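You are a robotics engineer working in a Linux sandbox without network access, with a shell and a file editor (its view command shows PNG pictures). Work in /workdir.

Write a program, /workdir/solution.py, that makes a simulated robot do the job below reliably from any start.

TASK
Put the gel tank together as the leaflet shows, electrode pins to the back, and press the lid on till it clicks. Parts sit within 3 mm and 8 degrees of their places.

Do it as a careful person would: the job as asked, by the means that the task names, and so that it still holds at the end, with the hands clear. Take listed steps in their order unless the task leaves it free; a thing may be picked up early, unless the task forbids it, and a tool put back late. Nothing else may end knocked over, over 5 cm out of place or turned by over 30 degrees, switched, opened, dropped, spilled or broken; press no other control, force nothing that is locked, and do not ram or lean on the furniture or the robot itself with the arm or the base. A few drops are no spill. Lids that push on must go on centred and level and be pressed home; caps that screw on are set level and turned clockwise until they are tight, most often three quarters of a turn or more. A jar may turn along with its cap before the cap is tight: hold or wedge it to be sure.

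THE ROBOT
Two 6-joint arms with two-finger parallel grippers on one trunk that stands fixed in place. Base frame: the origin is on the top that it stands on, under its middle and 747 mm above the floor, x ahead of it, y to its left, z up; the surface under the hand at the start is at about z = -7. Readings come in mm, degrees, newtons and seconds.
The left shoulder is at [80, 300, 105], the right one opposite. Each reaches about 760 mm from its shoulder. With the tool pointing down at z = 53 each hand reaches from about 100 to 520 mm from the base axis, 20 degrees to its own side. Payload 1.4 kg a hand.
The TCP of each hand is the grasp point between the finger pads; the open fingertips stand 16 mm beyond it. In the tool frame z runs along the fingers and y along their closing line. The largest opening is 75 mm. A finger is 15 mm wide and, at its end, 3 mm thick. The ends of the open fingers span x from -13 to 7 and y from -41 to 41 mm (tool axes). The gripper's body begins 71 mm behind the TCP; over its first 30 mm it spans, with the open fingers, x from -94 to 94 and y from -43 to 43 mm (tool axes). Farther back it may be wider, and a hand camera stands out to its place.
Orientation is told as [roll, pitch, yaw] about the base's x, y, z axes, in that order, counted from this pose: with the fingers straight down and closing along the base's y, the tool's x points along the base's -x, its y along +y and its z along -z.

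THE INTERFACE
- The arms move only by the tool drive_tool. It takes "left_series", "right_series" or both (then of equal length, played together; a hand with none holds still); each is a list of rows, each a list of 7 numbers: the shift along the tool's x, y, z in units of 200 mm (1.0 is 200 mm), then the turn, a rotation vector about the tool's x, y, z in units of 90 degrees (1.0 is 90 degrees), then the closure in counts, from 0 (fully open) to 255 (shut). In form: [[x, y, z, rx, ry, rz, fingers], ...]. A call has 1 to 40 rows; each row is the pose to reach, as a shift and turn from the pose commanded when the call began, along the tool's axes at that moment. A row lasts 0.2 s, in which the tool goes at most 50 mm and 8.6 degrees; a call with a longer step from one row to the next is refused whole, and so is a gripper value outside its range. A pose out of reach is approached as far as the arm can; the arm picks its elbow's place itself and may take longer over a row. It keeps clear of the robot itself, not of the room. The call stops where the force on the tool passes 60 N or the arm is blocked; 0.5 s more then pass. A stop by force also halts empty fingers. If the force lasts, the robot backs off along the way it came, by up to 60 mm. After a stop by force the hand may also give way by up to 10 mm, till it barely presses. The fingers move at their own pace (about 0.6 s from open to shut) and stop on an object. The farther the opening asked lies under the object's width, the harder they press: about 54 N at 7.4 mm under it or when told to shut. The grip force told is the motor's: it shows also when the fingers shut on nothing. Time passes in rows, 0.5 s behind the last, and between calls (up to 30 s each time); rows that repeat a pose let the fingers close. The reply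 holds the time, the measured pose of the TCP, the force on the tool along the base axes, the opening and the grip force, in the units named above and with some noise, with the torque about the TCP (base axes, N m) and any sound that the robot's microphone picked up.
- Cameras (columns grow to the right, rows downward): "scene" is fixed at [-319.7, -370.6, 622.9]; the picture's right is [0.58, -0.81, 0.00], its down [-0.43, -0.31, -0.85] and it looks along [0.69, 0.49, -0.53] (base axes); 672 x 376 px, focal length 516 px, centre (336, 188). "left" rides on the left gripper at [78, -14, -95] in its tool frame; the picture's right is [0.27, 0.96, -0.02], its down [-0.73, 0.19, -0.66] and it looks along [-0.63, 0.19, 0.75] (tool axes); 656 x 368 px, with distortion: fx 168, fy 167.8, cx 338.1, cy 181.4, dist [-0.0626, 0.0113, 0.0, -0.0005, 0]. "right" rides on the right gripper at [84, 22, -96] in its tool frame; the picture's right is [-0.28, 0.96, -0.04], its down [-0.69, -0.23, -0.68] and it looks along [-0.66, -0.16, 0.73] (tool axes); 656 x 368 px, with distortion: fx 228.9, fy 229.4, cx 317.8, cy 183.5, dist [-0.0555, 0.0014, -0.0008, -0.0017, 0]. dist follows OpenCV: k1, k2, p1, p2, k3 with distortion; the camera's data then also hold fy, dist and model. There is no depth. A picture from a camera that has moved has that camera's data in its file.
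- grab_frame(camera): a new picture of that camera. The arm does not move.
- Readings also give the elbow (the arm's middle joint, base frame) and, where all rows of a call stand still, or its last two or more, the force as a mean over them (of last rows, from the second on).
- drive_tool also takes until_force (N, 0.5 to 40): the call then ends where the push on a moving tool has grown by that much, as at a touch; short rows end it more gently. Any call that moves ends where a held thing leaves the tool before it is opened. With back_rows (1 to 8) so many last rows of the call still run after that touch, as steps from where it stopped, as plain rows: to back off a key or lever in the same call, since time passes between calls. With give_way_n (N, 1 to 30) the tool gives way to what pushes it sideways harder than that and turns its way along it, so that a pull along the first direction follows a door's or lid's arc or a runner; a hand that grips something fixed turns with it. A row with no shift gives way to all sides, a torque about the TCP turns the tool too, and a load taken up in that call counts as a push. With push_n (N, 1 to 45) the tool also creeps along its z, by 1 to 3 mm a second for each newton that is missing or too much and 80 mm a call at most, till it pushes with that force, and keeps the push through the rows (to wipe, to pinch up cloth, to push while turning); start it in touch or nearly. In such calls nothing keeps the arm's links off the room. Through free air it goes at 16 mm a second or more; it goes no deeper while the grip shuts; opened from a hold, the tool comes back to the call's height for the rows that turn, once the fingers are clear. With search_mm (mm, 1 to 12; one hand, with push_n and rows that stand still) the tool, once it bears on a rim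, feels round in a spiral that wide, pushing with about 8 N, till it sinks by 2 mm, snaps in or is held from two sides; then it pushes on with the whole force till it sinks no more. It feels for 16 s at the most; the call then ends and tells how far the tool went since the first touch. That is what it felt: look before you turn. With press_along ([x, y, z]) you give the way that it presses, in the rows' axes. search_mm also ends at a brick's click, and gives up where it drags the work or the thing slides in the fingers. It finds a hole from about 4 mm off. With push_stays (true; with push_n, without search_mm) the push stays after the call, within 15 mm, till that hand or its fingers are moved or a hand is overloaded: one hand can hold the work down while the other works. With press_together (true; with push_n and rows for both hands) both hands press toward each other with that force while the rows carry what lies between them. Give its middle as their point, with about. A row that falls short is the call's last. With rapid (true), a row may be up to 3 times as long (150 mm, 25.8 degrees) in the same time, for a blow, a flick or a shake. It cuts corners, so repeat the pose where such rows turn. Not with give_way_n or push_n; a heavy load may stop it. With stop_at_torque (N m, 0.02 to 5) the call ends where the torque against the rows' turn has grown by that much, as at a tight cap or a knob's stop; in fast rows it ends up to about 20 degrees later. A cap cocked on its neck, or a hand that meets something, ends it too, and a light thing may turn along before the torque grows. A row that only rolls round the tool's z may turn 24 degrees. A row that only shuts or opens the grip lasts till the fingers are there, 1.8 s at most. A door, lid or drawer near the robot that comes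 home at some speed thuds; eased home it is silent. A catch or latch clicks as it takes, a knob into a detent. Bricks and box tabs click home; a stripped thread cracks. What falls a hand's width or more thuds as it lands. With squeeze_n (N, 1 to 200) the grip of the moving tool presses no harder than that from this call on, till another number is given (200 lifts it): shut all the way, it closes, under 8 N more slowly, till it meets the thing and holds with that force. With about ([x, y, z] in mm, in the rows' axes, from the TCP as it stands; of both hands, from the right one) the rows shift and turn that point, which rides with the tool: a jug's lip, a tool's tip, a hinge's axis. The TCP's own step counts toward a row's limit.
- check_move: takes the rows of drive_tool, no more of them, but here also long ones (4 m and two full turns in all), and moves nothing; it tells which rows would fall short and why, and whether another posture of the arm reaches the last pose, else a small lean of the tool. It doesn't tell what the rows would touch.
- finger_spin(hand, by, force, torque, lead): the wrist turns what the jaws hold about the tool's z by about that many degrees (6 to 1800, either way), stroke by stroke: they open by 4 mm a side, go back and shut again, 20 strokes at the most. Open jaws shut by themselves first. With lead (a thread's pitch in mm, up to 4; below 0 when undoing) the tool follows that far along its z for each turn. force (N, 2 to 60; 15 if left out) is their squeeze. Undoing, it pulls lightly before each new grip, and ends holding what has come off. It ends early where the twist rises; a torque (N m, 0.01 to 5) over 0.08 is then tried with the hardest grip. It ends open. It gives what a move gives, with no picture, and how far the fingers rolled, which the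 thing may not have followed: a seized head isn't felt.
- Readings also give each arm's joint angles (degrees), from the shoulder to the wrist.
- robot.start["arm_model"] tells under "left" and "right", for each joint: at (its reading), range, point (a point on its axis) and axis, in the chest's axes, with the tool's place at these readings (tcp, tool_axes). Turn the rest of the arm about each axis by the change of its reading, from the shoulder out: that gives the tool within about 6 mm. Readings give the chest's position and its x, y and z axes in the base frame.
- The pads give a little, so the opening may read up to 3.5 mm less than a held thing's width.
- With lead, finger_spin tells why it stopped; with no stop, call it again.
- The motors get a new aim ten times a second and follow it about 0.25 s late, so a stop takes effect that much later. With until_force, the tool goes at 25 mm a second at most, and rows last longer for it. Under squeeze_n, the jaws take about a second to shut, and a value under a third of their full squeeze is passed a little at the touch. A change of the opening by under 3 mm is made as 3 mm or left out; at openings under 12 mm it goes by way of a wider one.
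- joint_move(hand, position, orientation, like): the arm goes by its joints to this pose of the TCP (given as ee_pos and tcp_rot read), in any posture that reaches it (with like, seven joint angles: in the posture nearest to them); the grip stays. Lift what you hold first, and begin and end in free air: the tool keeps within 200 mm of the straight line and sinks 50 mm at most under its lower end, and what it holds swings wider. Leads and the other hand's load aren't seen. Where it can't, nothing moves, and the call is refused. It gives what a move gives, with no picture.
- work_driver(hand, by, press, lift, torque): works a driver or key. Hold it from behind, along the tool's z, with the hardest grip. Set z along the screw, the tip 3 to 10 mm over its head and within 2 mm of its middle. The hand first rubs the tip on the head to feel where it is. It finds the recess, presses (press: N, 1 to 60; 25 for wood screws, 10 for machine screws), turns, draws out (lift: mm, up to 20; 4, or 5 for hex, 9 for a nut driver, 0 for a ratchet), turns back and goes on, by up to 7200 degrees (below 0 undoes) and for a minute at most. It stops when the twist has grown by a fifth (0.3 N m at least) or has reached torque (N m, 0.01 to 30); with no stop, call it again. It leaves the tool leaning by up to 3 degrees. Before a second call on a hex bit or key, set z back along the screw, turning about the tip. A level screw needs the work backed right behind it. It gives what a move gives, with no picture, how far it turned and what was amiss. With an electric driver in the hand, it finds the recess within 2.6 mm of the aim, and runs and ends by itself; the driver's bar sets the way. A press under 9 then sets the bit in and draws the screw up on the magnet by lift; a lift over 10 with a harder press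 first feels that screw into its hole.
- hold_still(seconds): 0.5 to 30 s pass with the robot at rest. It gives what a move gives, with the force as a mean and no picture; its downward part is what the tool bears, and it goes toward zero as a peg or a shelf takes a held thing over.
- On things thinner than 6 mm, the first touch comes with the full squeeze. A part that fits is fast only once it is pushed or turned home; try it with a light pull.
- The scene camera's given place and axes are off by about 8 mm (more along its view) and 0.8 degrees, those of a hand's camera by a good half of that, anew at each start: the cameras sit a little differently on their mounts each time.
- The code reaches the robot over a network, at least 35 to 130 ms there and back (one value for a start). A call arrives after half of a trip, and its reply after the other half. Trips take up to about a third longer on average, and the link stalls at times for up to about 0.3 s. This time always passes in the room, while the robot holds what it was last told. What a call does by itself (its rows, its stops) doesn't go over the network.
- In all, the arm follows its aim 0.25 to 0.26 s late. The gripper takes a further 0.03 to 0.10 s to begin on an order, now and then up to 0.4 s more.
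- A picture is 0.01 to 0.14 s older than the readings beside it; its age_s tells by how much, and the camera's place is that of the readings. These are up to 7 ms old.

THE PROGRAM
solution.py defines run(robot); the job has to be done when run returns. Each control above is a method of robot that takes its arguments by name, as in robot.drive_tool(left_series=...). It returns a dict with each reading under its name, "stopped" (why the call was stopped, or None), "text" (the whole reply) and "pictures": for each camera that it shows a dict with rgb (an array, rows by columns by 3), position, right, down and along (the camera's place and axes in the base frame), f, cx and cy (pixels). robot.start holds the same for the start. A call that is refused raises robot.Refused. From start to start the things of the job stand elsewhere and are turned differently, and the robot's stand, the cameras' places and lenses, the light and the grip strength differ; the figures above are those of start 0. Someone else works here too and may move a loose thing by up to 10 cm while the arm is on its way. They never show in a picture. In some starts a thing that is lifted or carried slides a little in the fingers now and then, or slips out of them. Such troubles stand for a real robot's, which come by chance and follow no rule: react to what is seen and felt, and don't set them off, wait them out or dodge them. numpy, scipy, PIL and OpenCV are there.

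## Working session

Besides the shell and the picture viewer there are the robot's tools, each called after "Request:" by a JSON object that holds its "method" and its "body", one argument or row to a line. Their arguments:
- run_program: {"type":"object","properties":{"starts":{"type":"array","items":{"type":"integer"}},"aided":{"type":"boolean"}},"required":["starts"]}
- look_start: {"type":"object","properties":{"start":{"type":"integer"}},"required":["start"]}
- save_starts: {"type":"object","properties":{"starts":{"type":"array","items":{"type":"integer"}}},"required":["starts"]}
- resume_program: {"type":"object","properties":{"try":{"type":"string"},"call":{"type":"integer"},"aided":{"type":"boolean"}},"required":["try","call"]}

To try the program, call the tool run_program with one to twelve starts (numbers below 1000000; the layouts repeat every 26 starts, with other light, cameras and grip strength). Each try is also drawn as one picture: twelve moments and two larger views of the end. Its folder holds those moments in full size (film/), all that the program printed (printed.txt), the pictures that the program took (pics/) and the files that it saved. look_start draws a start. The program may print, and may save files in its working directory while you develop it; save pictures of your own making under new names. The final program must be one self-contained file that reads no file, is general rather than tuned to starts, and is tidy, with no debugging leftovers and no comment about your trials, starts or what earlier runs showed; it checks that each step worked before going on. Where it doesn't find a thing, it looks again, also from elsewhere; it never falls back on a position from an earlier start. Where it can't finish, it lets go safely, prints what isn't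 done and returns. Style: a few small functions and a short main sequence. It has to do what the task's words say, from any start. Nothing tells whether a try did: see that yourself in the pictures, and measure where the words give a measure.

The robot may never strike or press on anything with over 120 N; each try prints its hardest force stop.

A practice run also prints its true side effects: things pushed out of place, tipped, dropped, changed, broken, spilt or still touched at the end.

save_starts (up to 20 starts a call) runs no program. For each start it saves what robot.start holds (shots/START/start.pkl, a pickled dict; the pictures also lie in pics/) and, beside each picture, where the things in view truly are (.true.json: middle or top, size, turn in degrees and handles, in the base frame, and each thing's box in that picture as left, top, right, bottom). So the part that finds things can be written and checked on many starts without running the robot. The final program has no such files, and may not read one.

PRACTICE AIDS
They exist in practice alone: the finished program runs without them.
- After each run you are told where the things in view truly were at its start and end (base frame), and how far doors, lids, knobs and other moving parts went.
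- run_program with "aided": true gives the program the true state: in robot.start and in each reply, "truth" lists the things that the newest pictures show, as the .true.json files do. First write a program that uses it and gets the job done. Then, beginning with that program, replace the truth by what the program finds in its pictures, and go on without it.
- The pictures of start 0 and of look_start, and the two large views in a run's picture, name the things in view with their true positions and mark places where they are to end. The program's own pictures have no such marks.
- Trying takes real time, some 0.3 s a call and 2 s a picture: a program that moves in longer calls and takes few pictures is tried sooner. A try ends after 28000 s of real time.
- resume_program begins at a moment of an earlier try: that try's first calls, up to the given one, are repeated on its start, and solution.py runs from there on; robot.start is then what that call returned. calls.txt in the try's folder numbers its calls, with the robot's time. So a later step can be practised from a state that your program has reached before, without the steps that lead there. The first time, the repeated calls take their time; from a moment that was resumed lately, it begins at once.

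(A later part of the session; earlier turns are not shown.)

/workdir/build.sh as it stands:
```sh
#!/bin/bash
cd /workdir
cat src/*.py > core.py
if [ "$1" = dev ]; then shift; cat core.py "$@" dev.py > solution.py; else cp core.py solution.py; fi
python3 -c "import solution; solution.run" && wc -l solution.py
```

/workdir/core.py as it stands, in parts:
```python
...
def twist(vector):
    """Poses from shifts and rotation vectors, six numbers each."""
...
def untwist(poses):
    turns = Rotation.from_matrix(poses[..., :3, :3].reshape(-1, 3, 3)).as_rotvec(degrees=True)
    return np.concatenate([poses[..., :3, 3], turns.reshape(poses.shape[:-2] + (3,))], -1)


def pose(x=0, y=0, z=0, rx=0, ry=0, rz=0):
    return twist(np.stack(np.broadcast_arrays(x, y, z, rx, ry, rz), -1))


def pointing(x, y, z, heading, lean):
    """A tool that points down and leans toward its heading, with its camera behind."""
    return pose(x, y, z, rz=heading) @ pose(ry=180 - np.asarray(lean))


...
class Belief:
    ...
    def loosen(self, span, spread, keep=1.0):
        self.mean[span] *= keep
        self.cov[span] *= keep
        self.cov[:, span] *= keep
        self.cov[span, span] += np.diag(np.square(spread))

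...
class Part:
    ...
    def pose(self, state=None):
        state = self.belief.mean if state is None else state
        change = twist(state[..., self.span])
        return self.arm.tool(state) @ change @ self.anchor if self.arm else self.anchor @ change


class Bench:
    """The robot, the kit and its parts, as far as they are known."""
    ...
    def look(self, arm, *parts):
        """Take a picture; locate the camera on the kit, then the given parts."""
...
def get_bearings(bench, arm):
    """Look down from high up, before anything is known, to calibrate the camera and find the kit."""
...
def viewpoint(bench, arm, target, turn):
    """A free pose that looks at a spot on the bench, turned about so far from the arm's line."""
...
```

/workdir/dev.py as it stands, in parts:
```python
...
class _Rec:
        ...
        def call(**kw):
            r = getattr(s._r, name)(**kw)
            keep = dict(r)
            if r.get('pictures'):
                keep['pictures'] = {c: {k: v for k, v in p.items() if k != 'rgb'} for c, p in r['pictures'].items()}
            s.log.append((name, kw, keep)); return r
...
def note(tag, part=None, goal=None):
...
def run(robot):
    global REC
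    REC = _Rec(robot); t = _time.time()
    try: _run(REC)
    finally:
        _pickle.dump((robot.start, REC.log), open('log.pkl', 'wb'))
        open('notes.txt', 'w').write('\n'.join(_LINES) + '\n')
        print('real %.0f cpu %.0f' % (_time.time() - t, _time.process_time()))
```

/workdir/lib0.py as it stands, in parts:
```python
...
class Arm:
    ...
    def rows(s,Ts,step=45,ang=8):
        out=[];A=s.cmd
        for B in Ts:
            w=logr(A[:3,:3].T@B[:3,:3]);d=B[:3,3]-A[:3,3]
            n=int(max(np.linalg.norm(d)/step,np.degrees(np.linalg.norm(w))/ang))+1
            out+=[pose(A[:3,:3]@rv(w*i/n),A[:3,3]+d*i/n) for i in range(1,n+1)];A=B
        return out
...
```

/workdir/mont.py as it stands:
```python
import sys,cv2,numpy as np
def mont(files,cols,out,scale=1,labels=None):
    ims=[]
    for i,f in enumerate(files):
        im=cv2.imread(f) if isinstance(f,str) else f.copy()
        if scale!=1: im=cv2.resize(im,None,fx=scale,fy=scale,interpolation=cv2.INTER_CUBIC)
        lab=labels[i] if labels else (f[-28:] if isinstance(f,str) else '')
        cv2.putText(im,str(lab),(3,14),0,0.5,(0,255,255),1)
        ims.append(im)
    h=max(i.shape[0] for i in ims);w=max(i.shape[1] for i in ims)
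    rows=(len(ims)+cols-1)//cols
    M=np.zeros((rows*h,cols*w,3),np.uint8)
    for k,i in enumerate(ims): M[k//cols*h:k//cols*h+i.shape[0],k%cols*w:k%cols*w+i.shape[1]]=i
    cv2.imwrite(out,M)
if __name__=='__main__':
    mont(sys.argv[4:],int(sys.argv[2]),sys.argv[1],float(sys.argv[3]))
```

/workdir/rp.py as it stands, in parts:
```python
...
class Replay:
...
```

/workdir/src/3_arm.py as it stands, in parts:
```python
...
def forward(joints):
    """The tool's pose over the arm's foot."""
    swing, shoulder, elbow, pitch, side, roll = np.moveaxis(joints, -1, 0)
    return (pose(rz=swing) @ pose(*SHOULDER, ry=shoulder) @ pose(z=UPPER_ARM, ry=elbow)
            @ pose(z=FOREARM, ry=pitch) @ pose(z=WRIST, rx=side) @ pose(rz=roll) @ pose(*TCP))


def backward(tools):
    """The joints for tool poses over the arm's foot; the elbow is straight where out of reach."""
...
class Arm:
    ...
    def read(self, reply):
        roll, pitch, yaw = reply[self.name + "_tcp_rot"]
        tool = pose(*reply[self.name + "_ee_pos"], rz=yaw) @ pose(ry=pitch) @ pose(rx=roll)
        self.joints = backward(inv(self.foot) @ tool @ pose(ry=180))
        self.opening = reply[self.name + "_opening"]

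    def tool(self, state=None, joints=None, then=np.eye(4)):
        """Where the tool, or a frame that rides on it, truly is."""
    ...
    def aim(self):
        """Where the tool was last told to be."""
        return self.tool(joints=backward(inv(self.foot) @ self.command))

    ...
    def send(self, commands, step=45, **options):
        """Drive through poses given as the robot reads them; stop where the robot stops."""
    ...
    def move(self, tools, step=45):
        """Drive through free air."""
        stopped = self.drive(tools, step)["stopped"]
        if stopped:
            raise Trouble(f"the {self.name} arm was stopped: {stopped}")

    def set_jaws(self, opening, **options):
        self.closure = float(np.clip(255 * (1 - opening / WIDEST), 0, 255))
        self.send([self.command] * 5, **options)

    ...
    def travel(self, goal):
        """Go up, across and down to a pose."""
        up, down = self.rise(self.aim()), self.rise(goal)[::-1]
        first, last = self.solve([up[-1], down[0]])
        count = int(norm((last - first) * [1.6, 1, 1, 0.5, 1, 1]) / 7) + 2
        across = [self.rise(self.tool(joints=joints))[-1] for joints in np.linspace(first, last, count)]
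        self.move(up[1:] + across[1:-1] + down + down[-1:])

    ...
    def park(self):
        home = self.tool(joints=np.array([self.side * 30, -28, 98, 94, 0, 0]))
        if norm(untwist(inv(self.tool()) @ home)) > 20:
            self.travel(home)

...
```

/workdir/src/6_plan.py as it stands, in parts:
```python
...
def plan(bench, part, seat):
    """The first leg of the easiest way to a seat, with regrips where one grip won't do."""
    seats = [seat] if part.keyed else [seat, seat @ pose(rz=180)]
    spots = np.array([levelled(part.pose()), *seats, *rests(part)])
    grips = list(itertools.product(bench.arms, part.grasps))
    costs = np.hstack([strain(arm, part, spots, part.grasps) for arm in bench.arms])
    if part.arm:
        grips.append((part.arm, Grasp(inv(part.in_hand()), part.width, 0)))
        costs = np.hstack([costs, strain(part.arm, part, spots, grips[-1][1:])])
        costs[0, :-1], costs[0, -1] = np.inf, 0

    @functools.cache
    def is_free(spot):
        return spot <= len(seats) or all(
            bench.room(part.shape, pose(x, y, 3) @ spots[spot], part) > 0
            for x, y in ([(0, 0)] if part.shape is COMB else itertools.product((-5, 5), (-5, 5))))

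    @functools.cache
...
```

View /workdir/runs/009_start6/film.png

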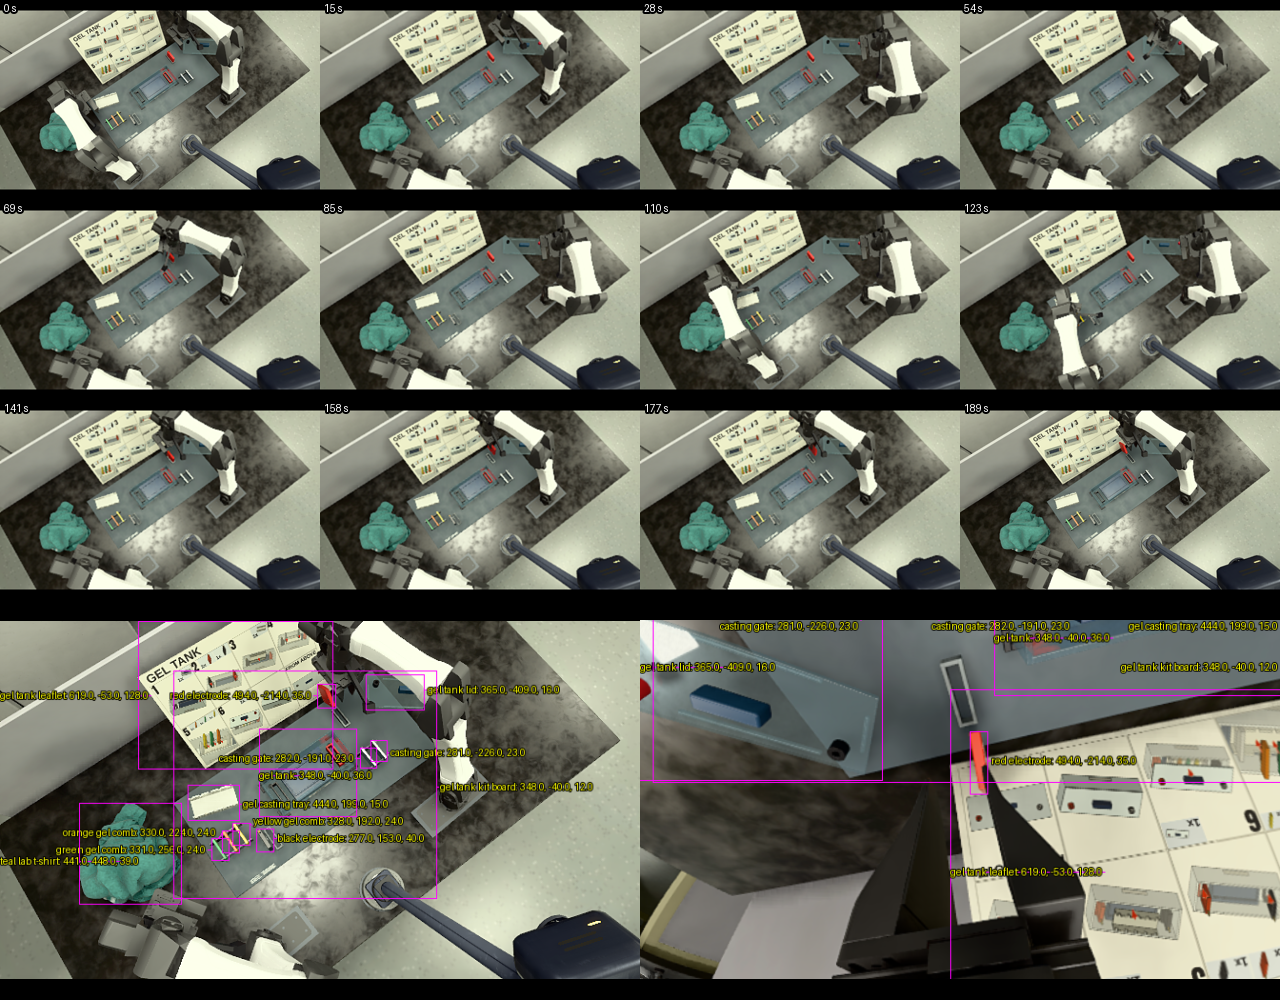

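```bash
cd /workdir && sed -i 's/costs\[0, :-1\], costs\[0, -1\] = np.inf, 0/costs[0, :-1], costs[0, -1] = np.inf, 1/' src/6_plan.py && python3 - <<'E'
s=open('/workdir/dev.py').read()
s=s.replace('''    finally:''','''    except Trouble as e: print('TROUBLE', e)
    finally:''')
open('/workdir/dev.py','w').write(s)
E
./build.sh dev
```

```text
1206 solution.py
```

Request:
{"method": "run_program", "body": {
  "starts": [6,22],
  "aided": true
}}

```text
start 6: the program ran to its end; ended at 302 s after 186 calls; force stops 1, the hardest at 63 N; side effects: geltank tray is still touched; geltank black is still touched; picture: runs/010_start6/film.png
truly, at the start (base frame, mm): black electrode middle [277.0, 153.0, 40.0], turned -95.0 degrees; red electrode middle [423.0, -215.0, 40.0], turned -92.0 degrees; gel casting tray middle [444.0, 199.0, 15.0], turned 70.0 degrees; casting gate middle [282.0, -191.0, 23.0], turned 88.0 degrees; casting gate middle [281.0, -226.0, 23.0], turned 88.0 degrees; yellow gel comb middle [328.0, 192.0, 24.0], turned 88.0 degrees; green gel comb middle [331.0, 256.0, 24.0], turned 88.0 degrees; orange gel comb middle [330.0, 224.0, 24.0], turned 88.0 degrees; gel tank lid middle [365.0, -409.0, 16.0], turned -130.0 degrees; teal lab t-shirt middle [441.0, 448.0, 39.0], its own corners (two of the hem, then the upper outer ends) [[445.0, 354.0, -2.0], [423.0, 459.0, -4.0], [566.0, 362.0, 7.0], [378.0, 382.0, -4.0]], the middle of its top edge [478.0, 557.0, -1.0], 12% lying open; gel tank middle [348.0, -40.0, 36.0], turned -92.0 degrees; gel tank kit board middle [348.0, -40.0, 12.0], turned -92.0 degrees; gel tank leaflet middle [619.0, -53.0, 128.0], turned -94.0 degrees
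truly, at the end (base frame, mm): black electrode middle [262.0, -15.0, 49.0], turned -86.0 degrees; red electrode middle [275.0, -193.0, 49.0], turned -86.0 degrees; gel casting tray middle [308.0, -1.0, 96.0], turned -90.0 degrees; casting gate middle [222.0, -259.0, 23.0], turned 95.0 degrees; casting gate middle [224.0, -294.0, 23.0], turned 94.0 degrees; gel tank lid middle [329.0, -464.0, 16.0], turned -124.0 degrees; gel tank middle [269.0, -103.0, 38.0], turned -86.0 degrees; gel tank kit board middle [269.0, -102.0, 12.0], turned -86.0 degrees; gel tank leaflet middle [619.0, -53.0, 128.0], turned -94.0 degrees
TROUBLE the left arm was stopped: stopped in row 2 (left hand): the force on the tool passed its limit at 63 N (the readings are from after the stop); the commanded pose is now the measured one
real 354 cpu 44

start 22: the program ran to its end; ended at 600 s after 473 calls; force stops 0; side effects: geltank gate0 is still touched; picture: runs/010_start22/film.png
truly, at the start (base frame, mm): black electrode middle [283.0, 167.0, 44.0], turned -90.0 degrees; red electrode middle [460.0, -157.0, 44.0], turned -91.0 degrees; gel casting tray middle [486.0, 241.0, 19.0], turned 169.0 degrees; casting gate middle [309.0, -161.0, 27.0], turned 90.0 degrees; casting gate middle [310.0, -196.0, 27.0], turned 90.0 degrees; yellow gel comb middle [337.0, 228.0, 28.0], turned 90.0 degrees; green gel comb middle [337.0, 294.0, 28.0], turned -90.0 degrees; orange gel comb middle [337.0, 261.0, 28.0], turned 90.0 degrees; gel tank lid middle [381.0, -261.0, 22.0], turned 6.0 degrees; teal lab t-shirt middle [438.0, 487.0, 42.0], its own corners (two of the hem, then the upper outer ends) [[447.0, 393.0, 2.0], [419.0, 497.0, 0.0], [567.0, 407.0, 10.0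], [379.0, 418.0, -1.0]], the middle of its top edge [470.0, 597.0, 3.0], 12% lying open; gel tank middle [368.0, -5.0, 40.0], turned -90.0 degrees; gel tank kit board middle [368.0, -5.0, 15.0], turned -90.0 degrees; gel tank leaflet middle [637.0, -17.0, 131.0], turned -90.0 degrees
truly, at the end (base frame, mm): black electrode middle [372.0, 85.0, 52.0], turned -90.0 degrees; red electrode middle [372.0, -97.0, 52.0], turned -90.0 degrees; gel casting tray middle [371.0, -53.0, 95.0], turned 90.0 degrees; casting gate middle [373.0, -50.0, 147.0], turned 95.0 degrees; casting gate middle [311.0, -196.0, 27.0], turned 90.0 degrees; yellow gel comb middle [341.0, 229.0, 28.0], turned 90.0 degrees; green gel comb middle [341.0, 294.0, 28.0], turned -90.0 degrees; orange gel comb middle [341.0, 261.0, 28.0], turned 90.0 degrees; gel tank lid middle [382.0, -260.0, 22.0], turned 5.0 degrees; gel tank middle [372.0, -6.0, 40.0], turned -90.0 degrees; gel tank kit board middle [371.0, -5.0, 15.0], turned -90.0 degrees; gel tank leaflet middle [637.0, -17.0, 131.0], turned -90.0 degrees; teal lab t-shirt middle [438.0, 487.0, 42.0], its own corners (two of the hem, then the upper outer ends) [[447.0, 393.0, 2.0], [419.0, 497.0, 0.0], [567.0, 407.0, 10.0], [379.0, 418.0, -1.0]], the middle of its top edge [470.0, 597.0, 3.0], 12% lying open
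TROUBLE the gate is not where it was
real 852 cpu 64
```

```bash
cd /workdir && cut -c1-420 runs/010_start6/notes.txt | sed -E 's/(red|black) electrode//; s/ +/ /g' | awk '/down/{sub(/hand.*/,""); sub(/sc [0-9.]+/,""); sub(/op [0-9.]+/,"")} {print}' | tail -n +8
```

```text
 79 sight sc 0.8 at [174.9 87.6 98.6 0.6 0.7 -1.0] op 9.6 F [-10.3 -0.9 -4.8] hand [ 0.2 -0.9 -1.3 -0.5 -0.2 1.4]
 81 sight sc 0.76 at [92.6 1.6 94.1 -0.9 0.1 -0.6] op 9.6 F [1.8 1.2 1.1] hand [-0.5 -1.2 -0.2 -0.6 0.1 1.8]
 83 sight sc 0.64 at [91.9 0.1 35.2 -0.3 0.6 -0.4] op 9.6 F [ 1.7 0.4 -0.3] hand [-0.7 -1.4 0.2 -0.6 0.2 2.0]
 88 sight sc 0.61 at [92.3 0.8 32.0 0.0 -0.3 0.1] op 9.6 F [ 0.1 -0.1 -0.2] hand [-1.0 -1.6 0.7 -0.4 0.3 2.0]
 93 sight sc 0.68 at [91.4 -0.3 33.9 0.1 0.2 -0.1] op 9.6 F [0.1 0.7 0.2] hand [-1.0 -1.6 0.8 -0.4 0.4 2.1]
 98 down 22.0  at [-0.2 0.9 22.7 0.1 0.1 0.2]  F [2.0 1.5 0.9] 
 99 down 19.8  at [-0.4 1.3 21.1 0.1 0.2 0.2]  F [1.3 0.6 1.0] 
100 down 17.6  at [-0.2 1.1 20.0 0.2 0.2 0.2]  F [0.3 0.7 0.8] 
101 down 15.5  at [-0.4 1.3 18.2 0.2 0.2 0.2]  F [0.3 0.1 0.8] 
102 down 13.3  at [-0.1 1.3 16.9 0.3 0.3 0.2]  F [0.9 0.4 1.8] 
103 down 11.1  at [ 0.2 1.1 16.2 0.2 0.2 0.2]  F [1.3 0.6 3.1] 
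104 search 0.0, -150.0]
the right tool went since the first touch: [0.1, -0.2, -19.0]
chest position: [-0.0, -0.1, 105.0]
chest axes: [[1.0, 0.0, 0.0], [0.0, 1.0, 0.0], [0.0, 0.0, 1.0]]
stopped in row 3 (right hand): it sank and bears again, or is held from two sides; the commanded pose is now the measured one sc 0.68 at [ 0.7 2.0 -4.0 0.4 0.3 -0.2] op 9.6 F [2.1 0.8 6.0] hand [-1.0 -1.6 0.8 -0.4 0.4 2.1]
105 sight sc 0.63 at [93.5 4.3 3.7 1.2 0.1 0.3] op 9.6 F [2.1 0.8 6.0] hand [-2.2 -1.9 2.1 -0.3 -0.3 1.6]
108 sight sc 0.71 at [92.8 5.0 3.4 1.8 -0.0 1.9] op 22.9 F [-4.3 -3.4 -2.8]
108 placed sc 0.71 at [ 0.8 5.0 -5.6 1.8 -0.0 1.9] op 22.9 F [-4.3 -3.4 -2.8]
110 plan [('left', 11, 5, array([-92.0, 0.0]))] sc 0 at [-195.0 -80.4 -0.8 0.4 -0.4 -2.5] op 74.7 F [-0.3 -0.2 -1.0]
113 sight sc 0.64 at [-195.3 -80.2 -1.9 -0.2 0.3 -1.4] op 75.1 F [-1.2 1.2 -0.9]
116 sight sc 0.67 at [-195.1 -79.8 -2.3 -0.2 -0.1 -1.9] op 29.2 F [ 0.9 -0.2 1.2]
122 sight sc 0.73 at [-195.0 -79.6 -1.9 -0.1 -0.2 -2.1] op 29.2 F [ 0.8 -0.7 0.3]
126 pregrip sc 0.73 at [-195.0 -79.6 -1.9 -0.1 -0.2 -2.1] op 29.2 F [ 4.3 -0.5 0.1]
127 gripped sc 0.73 at [-195.0 -79.6 -1.9 -0.1 -0.2 -2.1] op 9.6 F [ 1.5 -0.6 0.4]
128 sight sc 0.69 at [-195.5 -78.1 -2.4 0.6 -0.5 -1.6] op 9.6 F [ 1.5 -0.6 0.4] hand [-0.4 0.3 0.5 0.4 -0.7 -0.5]
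131 sight sc 0.7 at [-194.5 -78.4 96.4 0.3 -0.4 -1.7] op 9.6 F [-1.9 2.9 -4.2] hand [-0.5 0.4 0.7 0.3 -0.3 -0.4]
133 sight sc 0.75 at [-95.9 6.2 97.2 2.2 -0.9 0.6] op 9.6 F [-2.4 2.1 -2.0] hand [-1.0 0.6 1.4 0.1 -0.4 -0.7]
135 sight sc 0.68 at [-95.4 4.7 33.2 -0.0 0.6 0.5] op 9.6 F [-4.1 2.0 -0.6] hand [-1.0 0.5 1.4 0.2 -0.3 -0.7]
139 sight sc 0.66 at [-92.8 0.6 32.4 -0.1 0.1 0.2] op 9.6 F [-1.4 1.6 -0.9] hand [-1.0 0.6 1.6 0.1 -0.2 -0.8]
144 sight sc 0.68 at [-91.3 -0.8 32.8 -0.1 -0.4 -0.2] op 9.6 F [-0.4 -0.1 -1.6] hand [-1.1 0.5 1.6 0.6 -0.2 -0.6]
149 down 22.0  at [-1.1 -0.8 22.2 0.1 0.2 -0.2]  F [ 1.5 -0.7 0.6] 
150 down 19.8  at [-1.0 -0.7 20.4 0.2 0.2 -0.2]  F [ 2.5 -2.0 1.4] 
151 down 17.6  at [-0.3 0.4 19.5 0.3 0.0 -0.2]  F [ 0.4 -0.2 0.9] 
152 down 15.5  at [-0.4 0.1 17.7 0.3 0.0 -0.2]  F [ 1.2 -0.6 0.5] 
153 down 13.3  at [ 0.7 0.8 16.0 0.5 -0.2 -0.2]  F [ 1.6 -0.6 0.8] 
154 down 11.1  at [ 1.0 1.4 15.5 0.7 -0.2 -0.2]  F [ 2.0 -0.8 1.9] 
155 search -27.7, 0.0, 111.2, 80.3, 90.0, 0.0]
right_elbow: [-28.9, -248.9, 338.9]
left joints allow a turn about the tool's z of: [160.0, -80.0]
the left tool went since the first touch: [-1.0, 0.4, 1.0]
chest position: [-0.0, -0.1, 105.0]
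chest axes: [[1.0, 0.0, 0.0001], [0.0, 1.0, 0.0], [-0.0001, 0.0, 1.0]] sc 0.68 at [ 1.1 2.6 -3.9 3.2 -1.1 -0.3] op 9.6 F [1.4 0.6 9.2] hand [-1.1 0.5 1.6 0.6 -0.2 -0.6]
156 sight sc 0.46 at [-91.6 4.1 6.3 3.9 -0.8 -0.2] op 9.6 F [1.4 0.6 9.2] hand [-1.1 0.4 1.2 0.5 -0.6 -0.5]
159 sight sc 0.53 at [-92.3 4.2 4.8 2.1 0.3 0.0] op 22.9 F [-2.6 2.5 -1.6]
159 placed sc 0.53 at [-0.3 4.2 -4.2 2.1 0.3 0.0] op 22.9 F [-2.6 2.5 -1.6]
161 plan [('left', 56, 10, array([0.0, 0.0]))] tray sc 0 at [-249.3 89.2 0.3 -0.1 -1.1 162.9] op 74.7 F [ 0.8 -0.8 0.2]
163 sight tray sc 0.77 at [-249.5 89.1 0.5 -0.1 0.1 163.1] op 74.7 F [ 2.1 0.2 -0.2]
166 sight tray sc 0.68 at [-248.9 89.1 0.5 0.3 0.4 162.9] op 74.7 F [ 1.2 -0.6 0.7]
172 sight tray sc 0.7 at [-248.7 89.1 0.4 0.3 0.3 162.8] op 74.7 F [ 0.5 1.0 10.2]
176 pregrip tray sc 0.7 at [-248.7 89.1 0.4 0.3 0.3 162.8] op 74.4 F [-6.6 2.2 2.9]
177 gripped tray sc 0.7 at [-248.7 89.1 0.4 0.3 0.3 162.8] op 54.0 F [-4.0 1.0 2.8]
178 sight tray sc 0.66 at [-248.0 92.8 0.8 -0.1 -1.1 163.0] op 54.0 F [-4.0 1.0 2.8] hand [-0.3 0.2 -0.5 -0.1 0.1 -0.0]
181 sight tray sc 0.66 at [-244.7 109.7 69.1 -0.4 -2.9 163.4] op 54.0 F [-1.5 1.1 -2.4] hand [-0.5 0.1 -0.4 -0.2 0.3 -0.0]
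183 sight tray sc 0.7 at [-33.9 -68.7 92.0 6.1 0.6 2.3] op 54.0 F [10.0 -2.4 5.9] hand [-0.3 0.1 -0.5 -0.2 0.1 -0.1]
185 sight tray sc 0.69 at [-35.8 -42.6 72.4 14.6 -2.1 3.9] op 54.0 F [ 8.8 9.1 32.8] hand [-0.3 0.1 -0.6 -0.2 0.1 -0.1]
```

```bash
cd /workdir && cat > lg.py <<'E'
import sys
from rp import *
def rd(r,n):
    ro,p,y=r[n+'_tcp_rot']; return pose(*r[n+'_ee_pos'],rz=y)@pose(ry=p)@pose(rx=ro)@pose(ry=180)
def track(run):
    R=Replay(run); C={n:rd(R.start,n) for n in('left','right')}; out=[]
    for i,(nm,kw,r) in enumerate(R.log):
        if nm!='drive_tool': continue
        n='left' if 'left_series' in kw else 'right'; rows=np.array(kw[n+'_series'])
        C[n]=C[n]@twist(rows[-1,:6]*[200,200,200,90,90,90]); M=rd(r,n)
        out.append((i+1,n,len(rows),C[n].copy(),M,r,kw))
        if 'commanded pose is now the measured' in (r['stopped'] or ''): C[n]=M
    return out
if __name__=='__main__':
    for i,n,k,C,M,r,kw in track(sys.argv[1]):
        if int(sys.argv[2])<=i<=int(sys.argv[3]):
            print(i,n[0],k,'t%.0f'%r['clock'],M[:3,3].round(1),'err',(M-C)[:3,3].round(1),untwist(M@inv(C))[3:].round(1),'F',r[n+'_wrist_force'],'op',r[n+'_opening'],(r['stopped'] or '')[:110],[k for k in kw if 'series' not in k] or '')
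E
python3 lg.py 010_start6 152 186; python3 - <<'E'
from rp import *
R=Replay('010_start6'); print(R.log[154][2]['text']); print(R.log[154][2].keys())
E
```

```text
152 l 3 t241 [354.2  53.3  76.9] err [ 4.2  3.2 -0.1] [ 0.6 -0.1  0.3] F [0.1, 0.2, 0.0] op 9.6  
153 l 3 t243 [354.7  52.3  75.2] err [4.7 2.2 0.4] [ 0.4 -0.3  0.3] F [0.4, -0.4, 1.0] op 9.6  
154 l 3 t244 [355.1  52.   74.7] err [5.1 2.  2. ] [ 0.4 -0.5  0.3] F [2.3, -0.5, 1.2] op 9.6  
155 l 3 t262 [354.3  52.4  55.3] err [  4.3   2.4 -17.4] [-0.7 -2.9  0.2] F [0.7, 1.1, 9.9] op 9.6  ['push_n', 'search_mm', 'press_along']
157 l 5 t264 [352.7  51.2  46.4] err [  2.7   1.2 -26.3] [-0.3 -1.7  0.2] F [2.3, -2.6, 7.1] op 22.6  
158 l 4 t266 [348.8  52.7  58.4] err [ -2.6   2.7 -38.6] [ 0.6 -0.4  0.7] F [-2.6, 2.5, -1.6] op 22.9  
160 l 3 t268 [351.5  52.1  88.5] err [ -1.7   2.  -40.9] [ 0.9 -0.1  0.8] F [-5.4, 5.1, -3.2] op 22.9  
161 l 5 t270 [351.1  51.5  88.7] err [ -2.1   1.4 -40.7] [ 0.6 -0.1  0.8] F [-0.2, -0.2, 0.7] op 74.7  
162 l 11 t273 [441.3 199.3  85.9] err [ -4.    1.2 -38.2] [ 0.3 -0.3 -0. ] F [2.1, 0.2, -0.2] op 74.7  
164 l 5 t275 [441.3 199.4  85.9] err [ -4.    1.3 -38.2] [ 0.3 -0.3 -0. ] F [0.6, -0.3, 0.7] op 74.7  
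165 l 5 t277 [438.4 200.6  30.3] err [ -3.1   2.  -36.2] [ 0.4 -0.4  0.6] F [1.2, -0.6, 0.7] op 74.7  
167 l 1 t278 [442.3 202.8  43. ] err [ -6.5   3.8 -45. ] [0.9 0.6 0.6] F [4.1, -1.8, -0.6] op 74.7  
168 l 1 t279 [446.7 201.1  54.2] err [ -5.4   4.1 -42.8] [1.  0.3 0.8] F [-5.0, 0.3, -1.9] op 74.7  
169 l 1 t280 [446.4 200.8  54.4] err [ -4.8   4.2 -40.3] [0.9 0.2 0.9] F [-7.7, 1.1, -2.2] op 74.7  
170 l 1 t281 [446.5 199.5  55.4] err [ -4.2   3.  -36.9] [ 0.7 -0.1  0.9] F [0.6, -0.3, 1.2] op 74.7  
171 l 10 t283 [438.2 200.6  18.4] err [ -2.1   2.4 -18.8] [ 0.2 -1.4  0.7] F [0.5, 1.0, 10.2] op 74.7  
173 l 1 t284 [438.9 201.8  18.6] err [ -8.4   4.8 -22. ] [0.8 0.2 0.5] F [0.7, -1.1, 7.0] op 74.7  
174 l 1 t285 [439.1 201.4  18.5] err [-14.6   6.7 -25.6] [1.2 1.6 0.2] F [-0.4, -0.4, 7.2] op 74.4  
175 l 1 t286 [439.3 200.8  18.7] err [-20.5   7.8 -29.3] [ 1.4  3.1 -0. ] F [-8.1, 2.2, 3.2] op 74.4  
176 l 1 t287 [439.7 201.3  18.8] err [-26.1   9.4 -33. ] [ 1.8  4.5 -0.3] F [-6.6, 2.2, 2.9] op 74.4  
177 l 5 t289 [449.6 198.7  18.3] err [-16.2   6.8 -33.5] [1.1 2.2 0.2] F [-3.1, 1.0, 2.9] op 54.0  
179 l 1 t290 [455.4 197.2  18.7] err [-10.6   5.3 -37. ] [0.8 1.2 0.4] F [-3.5, 0.8, -0.1] op 54.0  
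180 l 5 t292 [464.8 194.9  85.2] err [ -5.3   3.4 -44. ] [0.7 0.9 0.6] F [-1.5, 1.1, -2.4] op 54.0  
182 l 22 t298 [284.    2.1 111.5] err [ 38.5   3.  -29.8] [-0.  -9.1  2.3] F [10.0, -2.4, 5.9] op 54.0  
184 l 7 t300 [306.7   2.9  90.7] err [67.2  5.4 38.1] [ -3.3 -17.4   3.8] F [8.8, 9.1, 32.8] op 54.0  
186 l 2 t302 [311.3   4.8 100.1] err [149.1   3.   87.8] [ -6.3 -36.    6.5] F [-1.7, 4.3, 2.4] op 54.0 stopped in row 2 (left hand): the force on the tool passed its limit at 63 N (the readings are from after the  
clock: 262.3
left_ee_pos: [354.3, 52.4, 55.3]
left_tcp_rot: [1.8, -7.3, -2.6]
left_wrist_force: [0.7, 1.1, 9.9]
left_mean force: [1.39, 0.57, 9.24]
left_ft_torque: [0.06, 0.12, 0.16]
left_opening: 9.6
left_grasp_force: 58.2
left_joint angles: [38.7, 29.5, 0.0, 82.3, 63.4, 95.8, 36.1]
left_elbow: [177.2, 206.1, 334.9]
right_ee_pos: [197.4, -379.7, 183.1]
right_tcp_rot: [0.0, -16.1, -30.0]
right_wrist_force: [2.3, 1.0, 1.1]
right_mean force: [1.49, 0.51, 1.11]
right_ft_torque: [-0.03, 0.0, -0.05]
right_opening: 74.7
right_grasp_force: 0.1
right_joint angles: [-30.1, -27.7, 0.0, 111.2, 80.3, 90.0, 0.0]
right_elbow: [-28.9, -248.9, 338.9]
left joints allow a turn about the tool's z of: [160.0, -80.0]
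the left tool went since the first touch: [-1.0, 0.4, 1.0]
chest position: [-0.0, -0.1, 105.0]
chest axes: [[1.0, 0.0, 0.0001], [0.0, 1.0, 0.0], [-0.0001, 0.0, 1.0]]
dict_keys(['stopped', 'text', 'clock', 'left_ee_pos', 'left_tcp_rot', 'left_wrist_force', 'left_mean force', 'left_ft_torque', 'left_opening', 'left_grasp_force', 'left_joint angles', 'left_elbow', 'right_ee_pos', 'right_tcp_rot', 'right_wrist_force', 'right_mean force', 'right_ft_torque', 'right_opening', 'right_grasp_force', 'right_joint angles', 'right_elbow', "left joints allow a turn about the tool's z of", 'the left tool went since the first touch', 'chest position', 'chest axes', 'truth', 'pictures'])
```

```bash
cd /workdir
cat > nt.sh <<'E'
#!/bin/bash
awk -v a=$2 -v b=$3 '$1+0>=a && $1+0<=b && $1 ~ /^[0-9]+$/' runs/$1/notes.txt | sed -E 's/(red|black) electrode/\1/; s/ +/ /g; s/\[ /[/g; s/array//g' | cut -c1-${4:-170}
E
chmod +x nt.sh; ./nt.sh 010_start22 0 500 | grep -E "plan|placed|search" | cut -c1-120;  ./nt.sh 010_start22 170 300 | awk '/down/{sub(/hand.*/,""); sub(/sc [0-9.]+/,""); sub(/op [0-9.]+/,"")} {print}'
```

```text
 59 plan [('right', 11, 10, ([92.0, 0.0]))] red sc 0 at [154.6 92.5 -0.3 0.4 -0.3 -1.7] op 75.0 F [2.9 -1.7 0.5]
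 94 search 25.6, 0.0, 87.9, 61.2, 95.4, 32.6]
 98 placed red sc 0.59 at [1.2 4.7 -4.0 1.3 -0.9 0.3] op 22.9 F [-3.0 -2.1 -0.8]
100 plan [('left', 11, 5, ([-92.0, 0.0]))] black sc 0 at [-174.9 -85.2 -0.4 -0.1 0.1 -0.2] op 75.0 F [-1.1 -0.8 -0.8]
140 search , -28.4, 0.0, 115.5, 77.6, 91.9, 2.5]
144 placed black sc 0.54 at [-0.2 3.6 -3.5 1.2 0.0 0.2] op 22.9 F [-3.8 2.5 0.2]
146 plan [('left', 56, 10, ([0.0, 0.0]))] tray sc 0 at [-249.4 121.1 0.7 0.3 -0.4 78.3] op 74.9 F [-0.1 -0.1 -0.0]
189 placed tray sc 0.7 at [0.8 -3.1 -0.2 0.2 0.4 -0.5] op 61.8 F [-0.5 -0.2 -1.4]
191 plan [('left', 56, 10, ([0.0, 0.0]))] tray sc 0.7 at [-88.4 -112.7 -0.2 0.1 0.5 14.5] op 74.7 F [0.2 -0.5 -1.0]
233 placed tray sc 0.68 at [1.9 -2.5 -0.2 0.3 0.4 -0.6] op 61.8 F [-1.1 0.3 -1.6]
235 plan [('left', 56, 10, ([0.0, 0.0]))] tray sc 0.68 at [-87.5 -112.0 -0.2 0.2 0.5 14.4] op 74.7 F [0.3 -0.7 -0.8]
277 placed tray sc 0.7 at [1.9 -6.6 -0.1 0.2 0.4 0.0] op 61.8 F [-1.6 1.5 -0.5]
279 plan [('left', 56, 10, ([0.0, 0.0]))] tray sc 0.7 at [-86.4 -115.9 -0.1 0.1 0.4 15.0] op 74.7 F [0.0 -0.4 -1.2]
322 placed tray sc 0.44 at [0.4 -3.0 0.2 0.8 0.6 0.1] op 61.8 F [-0.6 -1.5 -1.4]
324 plan [('left', 56, 10, ([0.0, 0.0]))] tray sc 0.44 at [-88.8 -112.8 0.2 0.7 0.7 15.1] op 74.7 F [-0.8 0.5 -1.1]
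370 placed tray sc 0.69 at [1.0 -3.1 -0.1 0.1 0.4 0.1] op 61.8 F [0.3 0.3 -2.1]
372 plan [('left', 56, 10, ([0.0, 0.0]))] tray sc 0.69 at [-88.3 -112.7 -0.1 0.0 0.5 15.1] op 74.7 F [0.2 -0.4 -0.8]
412 search -28.4, 0.0, 115.5, 77.6, 91.9, 2.5]
416 placed tray sc 0.66 at [-0.7 -0.0 0.7 0.4 0.1 0.3] op 66.7 F [-2.8 3.9 -1.6]
418 plan [('right', 6, 20, ([-52.0, 0.0]))] gate sc 0 at [157.7 -60.5 4.2 -0.6 -0.9 0.2] op 74.7 F [0.5 -0.3 0.3]
465 search 35.2, 0.0, 69.9, 59.7, 106.3, 48.2]
469 placed gate sc 0.49 at [0.6 1.9 11.5 1.1 -0.5 -3.1] op 24.0 F [-2.2 -1.9 -0.8]
471 plan [('right', 6, 10, ([52.0, 0.0]))] gate sc 0 at [157.1 -60.4 4.2 0.0 -0.7 -179.8] op 74.9 F [-0.8 -0.8 -0.2]
170 sight tray sc 0.62 at [-88.9 -111.8 1.0 -0.6 0.8 14.8] op 54.7 F [-1.8 -0.2 9.7] hand [0.1 -0.0 -0.5 -0.3 0.2 -0.2]
175 sight tray sc 0.59 at [-91.5 -108.9 5.9 0.2 0.4 15.4] op 54.7 F [-0.8 0.4 -3.3] hand [0.1 -0.0 -0.5 -0.2 0.1 -0.3]
180 sight tray sc 0.6 at [-89.8 -109.1 7.8 0.1 -0.2 15.2] op 54.7 F [3.6 -1.8 -0.3] hand [0.1 0.0 -0.4 -0.2 0.2 -0.3]
182 down 5.0 tray  at [0.2 -0.1 6.2 0.1 -0.2 0.0]  F [0.8 -0.7 0.4] 
183 down 2.7 tray  at [-0.9 -0.8 3.3 0.1 -0.1 0.0]  F [-0.6 1.1 0.4] 
184 down 0.3 tray  at [-0.2 -0.2 2.0 0.1 -0.2 -0.1]  F [-0.1 1.0 0.7] 
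185 down -2.0 tray  at [0.2 -0.1 1.3 0.1 -0.2 0.0]  F [-0.1 0.6 2.0] 
186 sight tray sc 0.6 at [-90.4 -109.5 1.6 0.3 -0.2 15.2] op 54.7 F [-0.1 0.6 2.0] hand [0.1 0.0 -0.5 -0.4 0.1 -0.3]
189 sight tray sc 0.7 at [-88.4 -112.7 -0.2 0.1 0.5 14.5] op 61.8 F [-0.5 -0.2 -1.4]
189 placed tray sc 0.7 at [0.8 -3.1 -0.2 0.2 0.4 -0.5] op 61.8 F [-0.5 -0.2 -1.4]
191 plan [('left', 56, 10, ([0.0, 0.0]))] tray sc 0.7 at [-88.4 -112.7 -0.2 0.1 0.5 14.5] op 74.7 F [0.2 -0.5 -1.0]
193 sight tray sc 0.72 at [-88.2 -112.7 -0.5 0.4 0.3 14.5] op 74.7 F [-1.5 1.8 -0.7]
196 sight tray sc 0.68 at [-88.3 -112.7 -0.4 0.3 0.4 14.6] op 66.7 F [-0.5 0.1 0.0]
201 sight tray sc 0.68 at [-88.2 -112.6 -0.4 0.3 0.4 14.6] op 66.4 F [-3.8 -0.4 11.0]
205 pregrip tray sc 0.68 at [-88.2 -112.6 -0.4 0.3 0.4 14.6] op 66.2 F [-6.6 -2.6 4.2]
206 gripped tray sc 0.68 at [-88.2 -112.6 -0.4 0.3 0.4 14.6] op 54.7 F [-3.2 -1.3 2.5]
207 sight tray sc 0.65 at [-90.5 -110.8 -0.2 0.3 0.4 15.7] op 54.7 F [-3.2 -1.3 2.5] hand [2.3 -0.1 -0.7 -0.5 -0.0 -0.3]
210 sight tray sc 0.64 at [-100.4 -100.4 74.2 2.0 2.7 17.0] op 54.7 F [-1.0 0.0 -4.5] hand [2.2 -0.1 -0.6 -0.6 0.0 -0.3]
212 sight tray sc 0.63 at [-92.7 -106.0 76.1 -0.3 1.3 15.8] op 54.7 F [-1.2 1.9 -1.2] hand [2.2 -0.1 -0.6 -0.7 -0.0 -0.3]
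214 sight tray sc 0.63 at [-87.0 -112.0 0.7 -0.9 0.6 14.7] op 54.7 F [-1.4 -0.4 10.4] hand [2.3 -0.1 -0.7 -0.5 -0.0 -0.3]
219 sight tray sc 0.62 at [-92.1 -108.7 6.2 0.2 0.2 15.6] op 54.7 F [-1.0 0.6 -1.6] hand [2.2 -0.1 -0.7 -0.6 -0.0 -0.4]
224 sight tray sc 0.62 at [-90.6 -109.8 7.4 0.2 0.0 15.2] op 54.7 F [4.9 -3.3 -0.1] hand [2.2 -0.1 -0.7 -0.6 -0.0 -0.4]
226 down 5.0 tray  at [-0.1 -0.3 5.4 0.2 -0.2 -0.1]  F [1.9 -1.7 0.5] 
227 down 2.7 tray  at [-0.3 -0.3 4.0 0.2 -0.4 -0.2]  F [0.8 -0.8 0.4] 
228 down 0.3 tray  at [0.4 0.6 2.8 0.4 -0.7 -0.1]  F [0.2 -0.1 0.5] 
229 down -2.0 tray  at [0.8 0.4 0.6 0.3 -0.6 -0.2]  F [-1.2 1.6 0.6] 
230 sight tray sc 0.6 at [-89.2 -109.3 0.9 0.6 -0.5 14.9] op 54.7 F [-1.2 1.6 0.6] hand [2.3 -0.1 -0.7 -0.7 -0.0 -0.3]
233 sight tray sc 0.68 at [-87.5 -112.0 -0.2 0.2 0.5 14.4] op 61.8 F [-1.1 0.3 -1.6]
233 placed tray sc 0.68 at [1.9 -2.5 -0.2 0.3 0.4 -0.6] op 61.8 F [-1.1 0.3 -1.6]
235 plan [('left', 56, 10, ([0.0, 0.0]))] tray sc 0.68 at [-87.5 -112.0 -0.2 0.2 0.5 14.4] op 74.7 F [0.3 -0.7 -0.8]
237 sight tray sc 0.73 at [-87.3 -111.8 -0.6 0.5 0.4 14.4] op 74.7 F [-0.9 1.3 -0.4]
240 sight tray sc 0.68 at [-87.5 -111.9 -0.4 0.4 0.5 14.4] op 66.7 F [1.1 0.2 1.6]
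246 sight tray sc 0.67 at [-87.3 -111.9 -0.3 0.2 0.5 14.5] op 66.2 F [-6.7 3.4 10.7]
250 pregrip tray sc 0.67 at [-87.3 -111.9 -0.3 0.2 0.5 14.5] op 66.1 F [-8.2 -3.1 3.7]
251 gripped tray sc 0.67 at [-87.3 -111.9 -0.3 0.2 0.5 14.5] op 54.7 F [-3.2 -3.2 2.9]
252 sight tray sc 0.64 at [-88.4 -111.1 -0.1 0.1 0.2 15.3] op 54.7 F [-3.2 -3.2 2.9] hand [1.4 -0.1 -0.9 -0.3 -0.2 -0.3]
255 sight tray sc 0.65 at [-98.4 -99.3 74.5 2.0 1.8 17.7] op 54.7 F [-1.3 1.9 -4.1] hand [1.3 -0.1 -0.7 -0.5 -0.2 -0.2]
257 sight tray sc 0.64 at [-91.3 -106.4 76.1 -0.5 1.7 15.7] op 54.7 F [-2.5 1.6 -1.5] hand [1.4 -0.1 -0.8 -0.5 -0.2 -0.2]
259 sight tray sc 0.62 at [-86.8 -112.0 0.9 -1.0 0.7 14.7] op 54.7 F [-1.3 0.8 7.7] hand [1.4 -0.1 -0.8 -0.4 -0.2 -0.2]
264 sight tray sc 0.62 at [-91.6 -108.0 6.8 0.1 0.3 15.6] op 54.7 F [4.2 -3.6 0.5] hand [1.4 -0.0 -0.8 -0.4 -0.3 -0.3]
269 sight tray sc 0.62 at [-90.1 -110.4 7.2 -0.0 0.1 15.1] op 54.7 F [-1.4 1.3 -0.1] hand [1.4 -0.0 -0.8 -0.4 -0.2 -0.3]
270 down 5.0 tray  at [0.9 0.4 6.9 0.1 0.0 0.0]  F [-0.1 0.0 0.8] 
271 down 2.7 tray  at [1.6 0.6 6.1 0.3 -0.2 -0.1]  F [0.2 0.4 0.9] 
272 down 0.3 tray  at [1.6 0.4 3.1 0.2 -0.1 -0.1]  F [0.2 0.5 1.1] 
273 down -2.0 tray  at [0.7 0.3 0.3 -0.1 0.2 0.0]  F [-1.8 1.9 0.2] 
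274 sight tray sc 0.62 at [-88.8 -110.4 0.6 0.1 0.1 15.0] op 54.7 F [-1.8 1.9 0.2] hand [1.4 -0.0 -0.8 -0.6 -0.3 -0.3]
277 sight tray sc 0.7 at [-86.4 -115.9 -0.1 0.1 0.4 15.0] op 61.8 F [-1.6 1.5 -0.5]
277 placed tray sc 0.7 at [1.9 -6.6 -0.1 0.2 0.4 0.0] op 61.8 F [-1.6 1.5 -0.5]
279 plan [('left', 56, 10, ([0.0, 0.0]))] tray sc 0.7 at [-86.4 -115.9 -0.1 0.1 0.4 15.0] op 74.7 F [0.0 -0.4 -1.2]
281 sight tray sc 0.72 at [-86.2 -116.0 -0.4 0.2 0.4 14.9] op 74.7 F [-1.4 2.5 -1.2]
284 sight tray sc 0.7 at [-86.4 -115.8 -0.4 0.2 0.4 15.0] op 66.7 F [3.1 -2.5 1.1]
288 sight tray sc 0.67 at [-86.3 -115.7 -0.1 -0.0 0.4 15.1] op 66.4 F [-1.3 -1.2 13.2]
292 pregrip tray sc 0.67 at [-86.3 -115.7 -0.1 -0.0 0.4 15.1] op 66.6 F [-4.6 3.3 -0.6]
293 gripped tray sc 0.67 at [-86.3 -115.7 -0.1 -0.0 0.4 15.1] op 54.7 F [-0.8 -0.4 0.7]
294 sight tray sc 0.66 at [-86.8 -115.1 0.4 0.1 0.5 15.2] op 54.7 F [-0.8 -0.4 0.7] hand [0.7 0.0 -0.7 -0.4 0.1 0.1]
297 sight tray sc 0.63 at [-89.9 -113.8 73.4 0.2 1.9 15.5] op 54.7 F [-0.7 0.5 -1.1] hand [0.7 0.0 -0.7 -0.4 0.3 0.1]
299 sight tray sc 0.62 at [-89.8 -107.6 76.9 -0.6 1.2 15.1] op 54.7 F [-2.3 0.4 -1.2] hand [0.7 -0.0 -0.6 -0.3 0.3 0.1]
```

```bash
cd /workdir && cat > lj.py <<'E'
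import sys
from lg import *
np.set_printoptions(precision=2,floatmode='fixed',sign=' ')
foot=dict(left=pose(60,300),right=pose(60,-300)); prev={}
for i,n,k,C,M,r,kw in track(sys.argv[1]):
    qc,qm=backward(inv(foot[n])@C),backward(inv(foot[n])@M)
    if int(sys.argv[2])<=i<=int(sys.argv[3]) and n in prev: print(i,k,'dc',qc-prev[n][0],'dm',qm-prev[n][1],'err',qm-qc)
    prev[n]=qc,qm
E
python3 lj.py 010_start6 80 103
```

```text
80 7 dc [ 16.34 -11.72  16.97  -4.23   1.19  15.19] dm [ 16.05 -10.57  15.80  -3.44   0.76  15.06] err [-0.19  0.83 -0.36  0.12 -0.44 -0.08]
82 5 dc [  0.48  -0.05  14.02 -14.14   0.09  -0.06] dm [  0.33  -1.03  14.27 -14.10  -0.08   0.01] err [-0.34 -0.15 -0.10  0.16 -0.61 -0.00]
84 1 dc [ 0.42  0.13  0.28 -0.34  0.65 -0.04] dm [ 0.39 -0.03  0.52 -0.43  0.89 -0.02] err [-0.38 -0.31  0.13  0.06 -0.37  0.02]
85 1 dc [ 0.04  0.15 -0.23  0.09 -0.22 -0.01] dm [ 0.23  0.22 -0.06  0.06 -0.02 -0.06] err [-0.18 -0.24  0.31  0.04 -0.17 -0.03]
86 1 dc [-0.20 -0.06 -0.17  0.01 -0.19  0.05] dm [-0.18  0.12 -0.24 -0.07 -0.12  0.02] err [-0.16 -0.06  0.23 -0.03 -0.10 -0.06]
87 1 dc [-0.02 -0.18  0.08  0.07 -0.06  0.03] dm [ 0.01 -0.09  0.11 -0.10  0.05  0.01] err [-0.13  0.03  0.27 -0.21  0.01 -0.09]
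89 1 dc [-0.08 -0.33  0.22 -0.05 -0.29  0.09] dm [ 0.09 -0.01 -0.01  0.02 -0.00 -0.01] err [ 0.04  0.35  0.04 -0.14  0.30 -0.19]
90 1 dc [-0.17 -0.31  0.22 -0.06 -0.28  0.09] dm [-0.13  0.01 -0.03  0.09 -0.27  0.07] err [ 0.08  0.68 -0.20  0.01  0.31 -0.21]
91 1 dc [-0.03 -0.32  0.24 -0.15  0.01  0.02] dm [ 0.08 -0.61  0.34 -0.22 -0.05  0.07] err [ 0.19  0.39 -0.10 -0.06  0.25 -0.15]
92 1 dc [-0.11  0.30 -0.10  0.07  0.07 -0.06] dm [-0.20  0.05 -0.08  0.11 -0.05  0.01] err [ 0.11  0.14 -0.08 -0.02  0.12 -0.09]
94 1 dc [-0.02  0.19 -0.04  0.00  0.11 -0.17] dm [-0.08 -0.03  0.09 -0.15  0.05 -0.09] err [ 0.05 -0.08  0.06 -0.17  0.06 -0.00]
95 1 dc [ 0.08  0.22 -0.13  0.15  0.08 -0.08] dm [ 0.11  0.36 -0.17  0.28  0.20  0.12] err [ 0.08  0.05  0.02 -0.04  0.18  0.21]
96 1 dc [-0.02 -0.13  0.04 -0.14 -0.10 -0.21] dm [-0.04 -0.05  0.03 -0.02 -0.09 -0.04] err [ 0.06  0.13 -0.00  0.07  0.19  0.37]
97 1 dc [ 0.03 -0.08  0.02 -0.12 -0.00 -0.16] dm [-0.05  0.03 -0.01 -0.16 -0.06 -0.45] err [-0.02  0.25 -0.03  0.03  0.14  0.08]
98 3 dc [ 0.00  0.06  0.37 -0.43  0.00  0.00] dm [ 0.05 -0.06  0.24 -0.40  0.02  0.04] err [ 0.02  0.13 -0.16  0.05  0.15  0.12]
99 3 dc [ 0.01  0.07  0.40 -0.47  0.01  0.00] dm [-0.05  0.07  0.27 -0.40 -0.09 -0.05] err [-0.04  0.14 -0.29  0.13  0.05  0.07]
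100 3 dc [ 0.01  0.07  0.40 -0.47  0.01  0.00] dm [ 0.02 -0.10  0.37 -0.36  0.05  0.02] err [-0.03 -0.03 -0.32  0.24  0.09  0.08]
101 3 dc [ 0.01  0.07  0.39 -0.47  0.01  0.00] dm [ 0.01  0.11  0.24 -0.35  0.00  0.01] err [-0.03  0.01 -0.47  0.35  0.08  0.09]
102 3 dc [ 0.01  0.08  0.39 -0.47  0.01  0.00] dm [-0.01 -0.09  0.40 -0.40  0.05 -0.01] err [-0.05 -0.15 -0.45  0.42  0.12  0.07]
103 3 dc [ 0.01  0.08  0.38 -0.47  0.01  0.00] dm [ 0.02  0.10  0.03  0.00  0.04  0.02] err [-0.05 -0.13 -0.80  0.88  0.16  0.09]
```

```bash
cd /workdir && cat > ex5.py <<'E'
def run(robot):
    bench = Bench(robot); arm = bench.arms[1]
    for a in bench.arms:
        a.send([pose(z=45) @ a.command @ pose(ry=-8)])
    get_bearings(bench, arm)
    bench.arms[0].park()
    for t in (-60, 60, 0):
        arm.travel(viewpoint(bench, arm, np.array([0, -40]), t)); bench.look(arm)
    rng = np.random.default_rng(1)
    base = pointing(0, -110, 60, 90, 10)
    arm.travel(base); arm.set_jaws(0); C = arm.command
    J = lambda T: backward(inv(arm.foot) @ T)
    Fw = lambda q: arm.foot @ forward(q)
    def target(): return twist(np.r_[rng.uniform(-3, 3, 3), 0, 0, 0]) @ C
    note('hold')
    for i in range(4): arm.send([arm.command] * 5)
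    note('direct')
    for i in range(8): arm.send([target()] * 3)
    note('shake')
    for i in range(8):
        q = J(target()); arm.send([Fw(q + a * (-1) ** k * np.array([.6, 1, -1, 1, 1, 1])) for k, a in enumerate(np.linspace(1.2, 0, 12))])
    note('shake2')
    for i in range(8):
        q = J(target()); arm.send([Fw(q + a * (-1) ** (k // 2) * np.array([.6, 1, -1, 1, 1, 1])) for k, a in enumerate(np.linspace(1.2, 0, 20))])
    note('above')
    for i in range(8):
        T = target(); up = Fw(J(pose(z=15) @ T) + [1, -1, 0, 0, 1, 1]); arm.send([up, up, up, T, T], 5)
    note('descend')
    arm.send([pose(z=20) @ C] * 3)
    for i in range(10): arm.send([pose(z=-5) @ arm.command] * 2, 3)
    note('press')
    arm.move([pose(z=-40) @ base] * 3, 5); bench.look(arm); note(str(arm.tool()[:3, 3]))
    for d in (3, 3, 3, 3, 3, 5, 10, 10, 20, 20, 20, -60, -20, -15):
        r = arm.send([pose(z=-d) @ arm.command] * 4, 5); before = arm.tool()
        m, c = bench.belief.mean.copy(), bench.belief.cov.copy()
        bench.belief.loosen(arm.play, [3, 3, 3, 1, 1, 1]); v = bench.look(arm)
        note('%d aim %s read %s seen %s %s F %s sc %.2f' % (d, arm.aim()[:3, 3], before[:3, 3], arm.tool()[:3, 3], untwist(inv(before) @ arm.tool())[3:], r['right_mean force'], v.score))
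        bench.belief.mean, bench.belief.cov = m, c
    arm.park()
E
./build.sh dev ex5.py
```

```text
1245 solution.py
```

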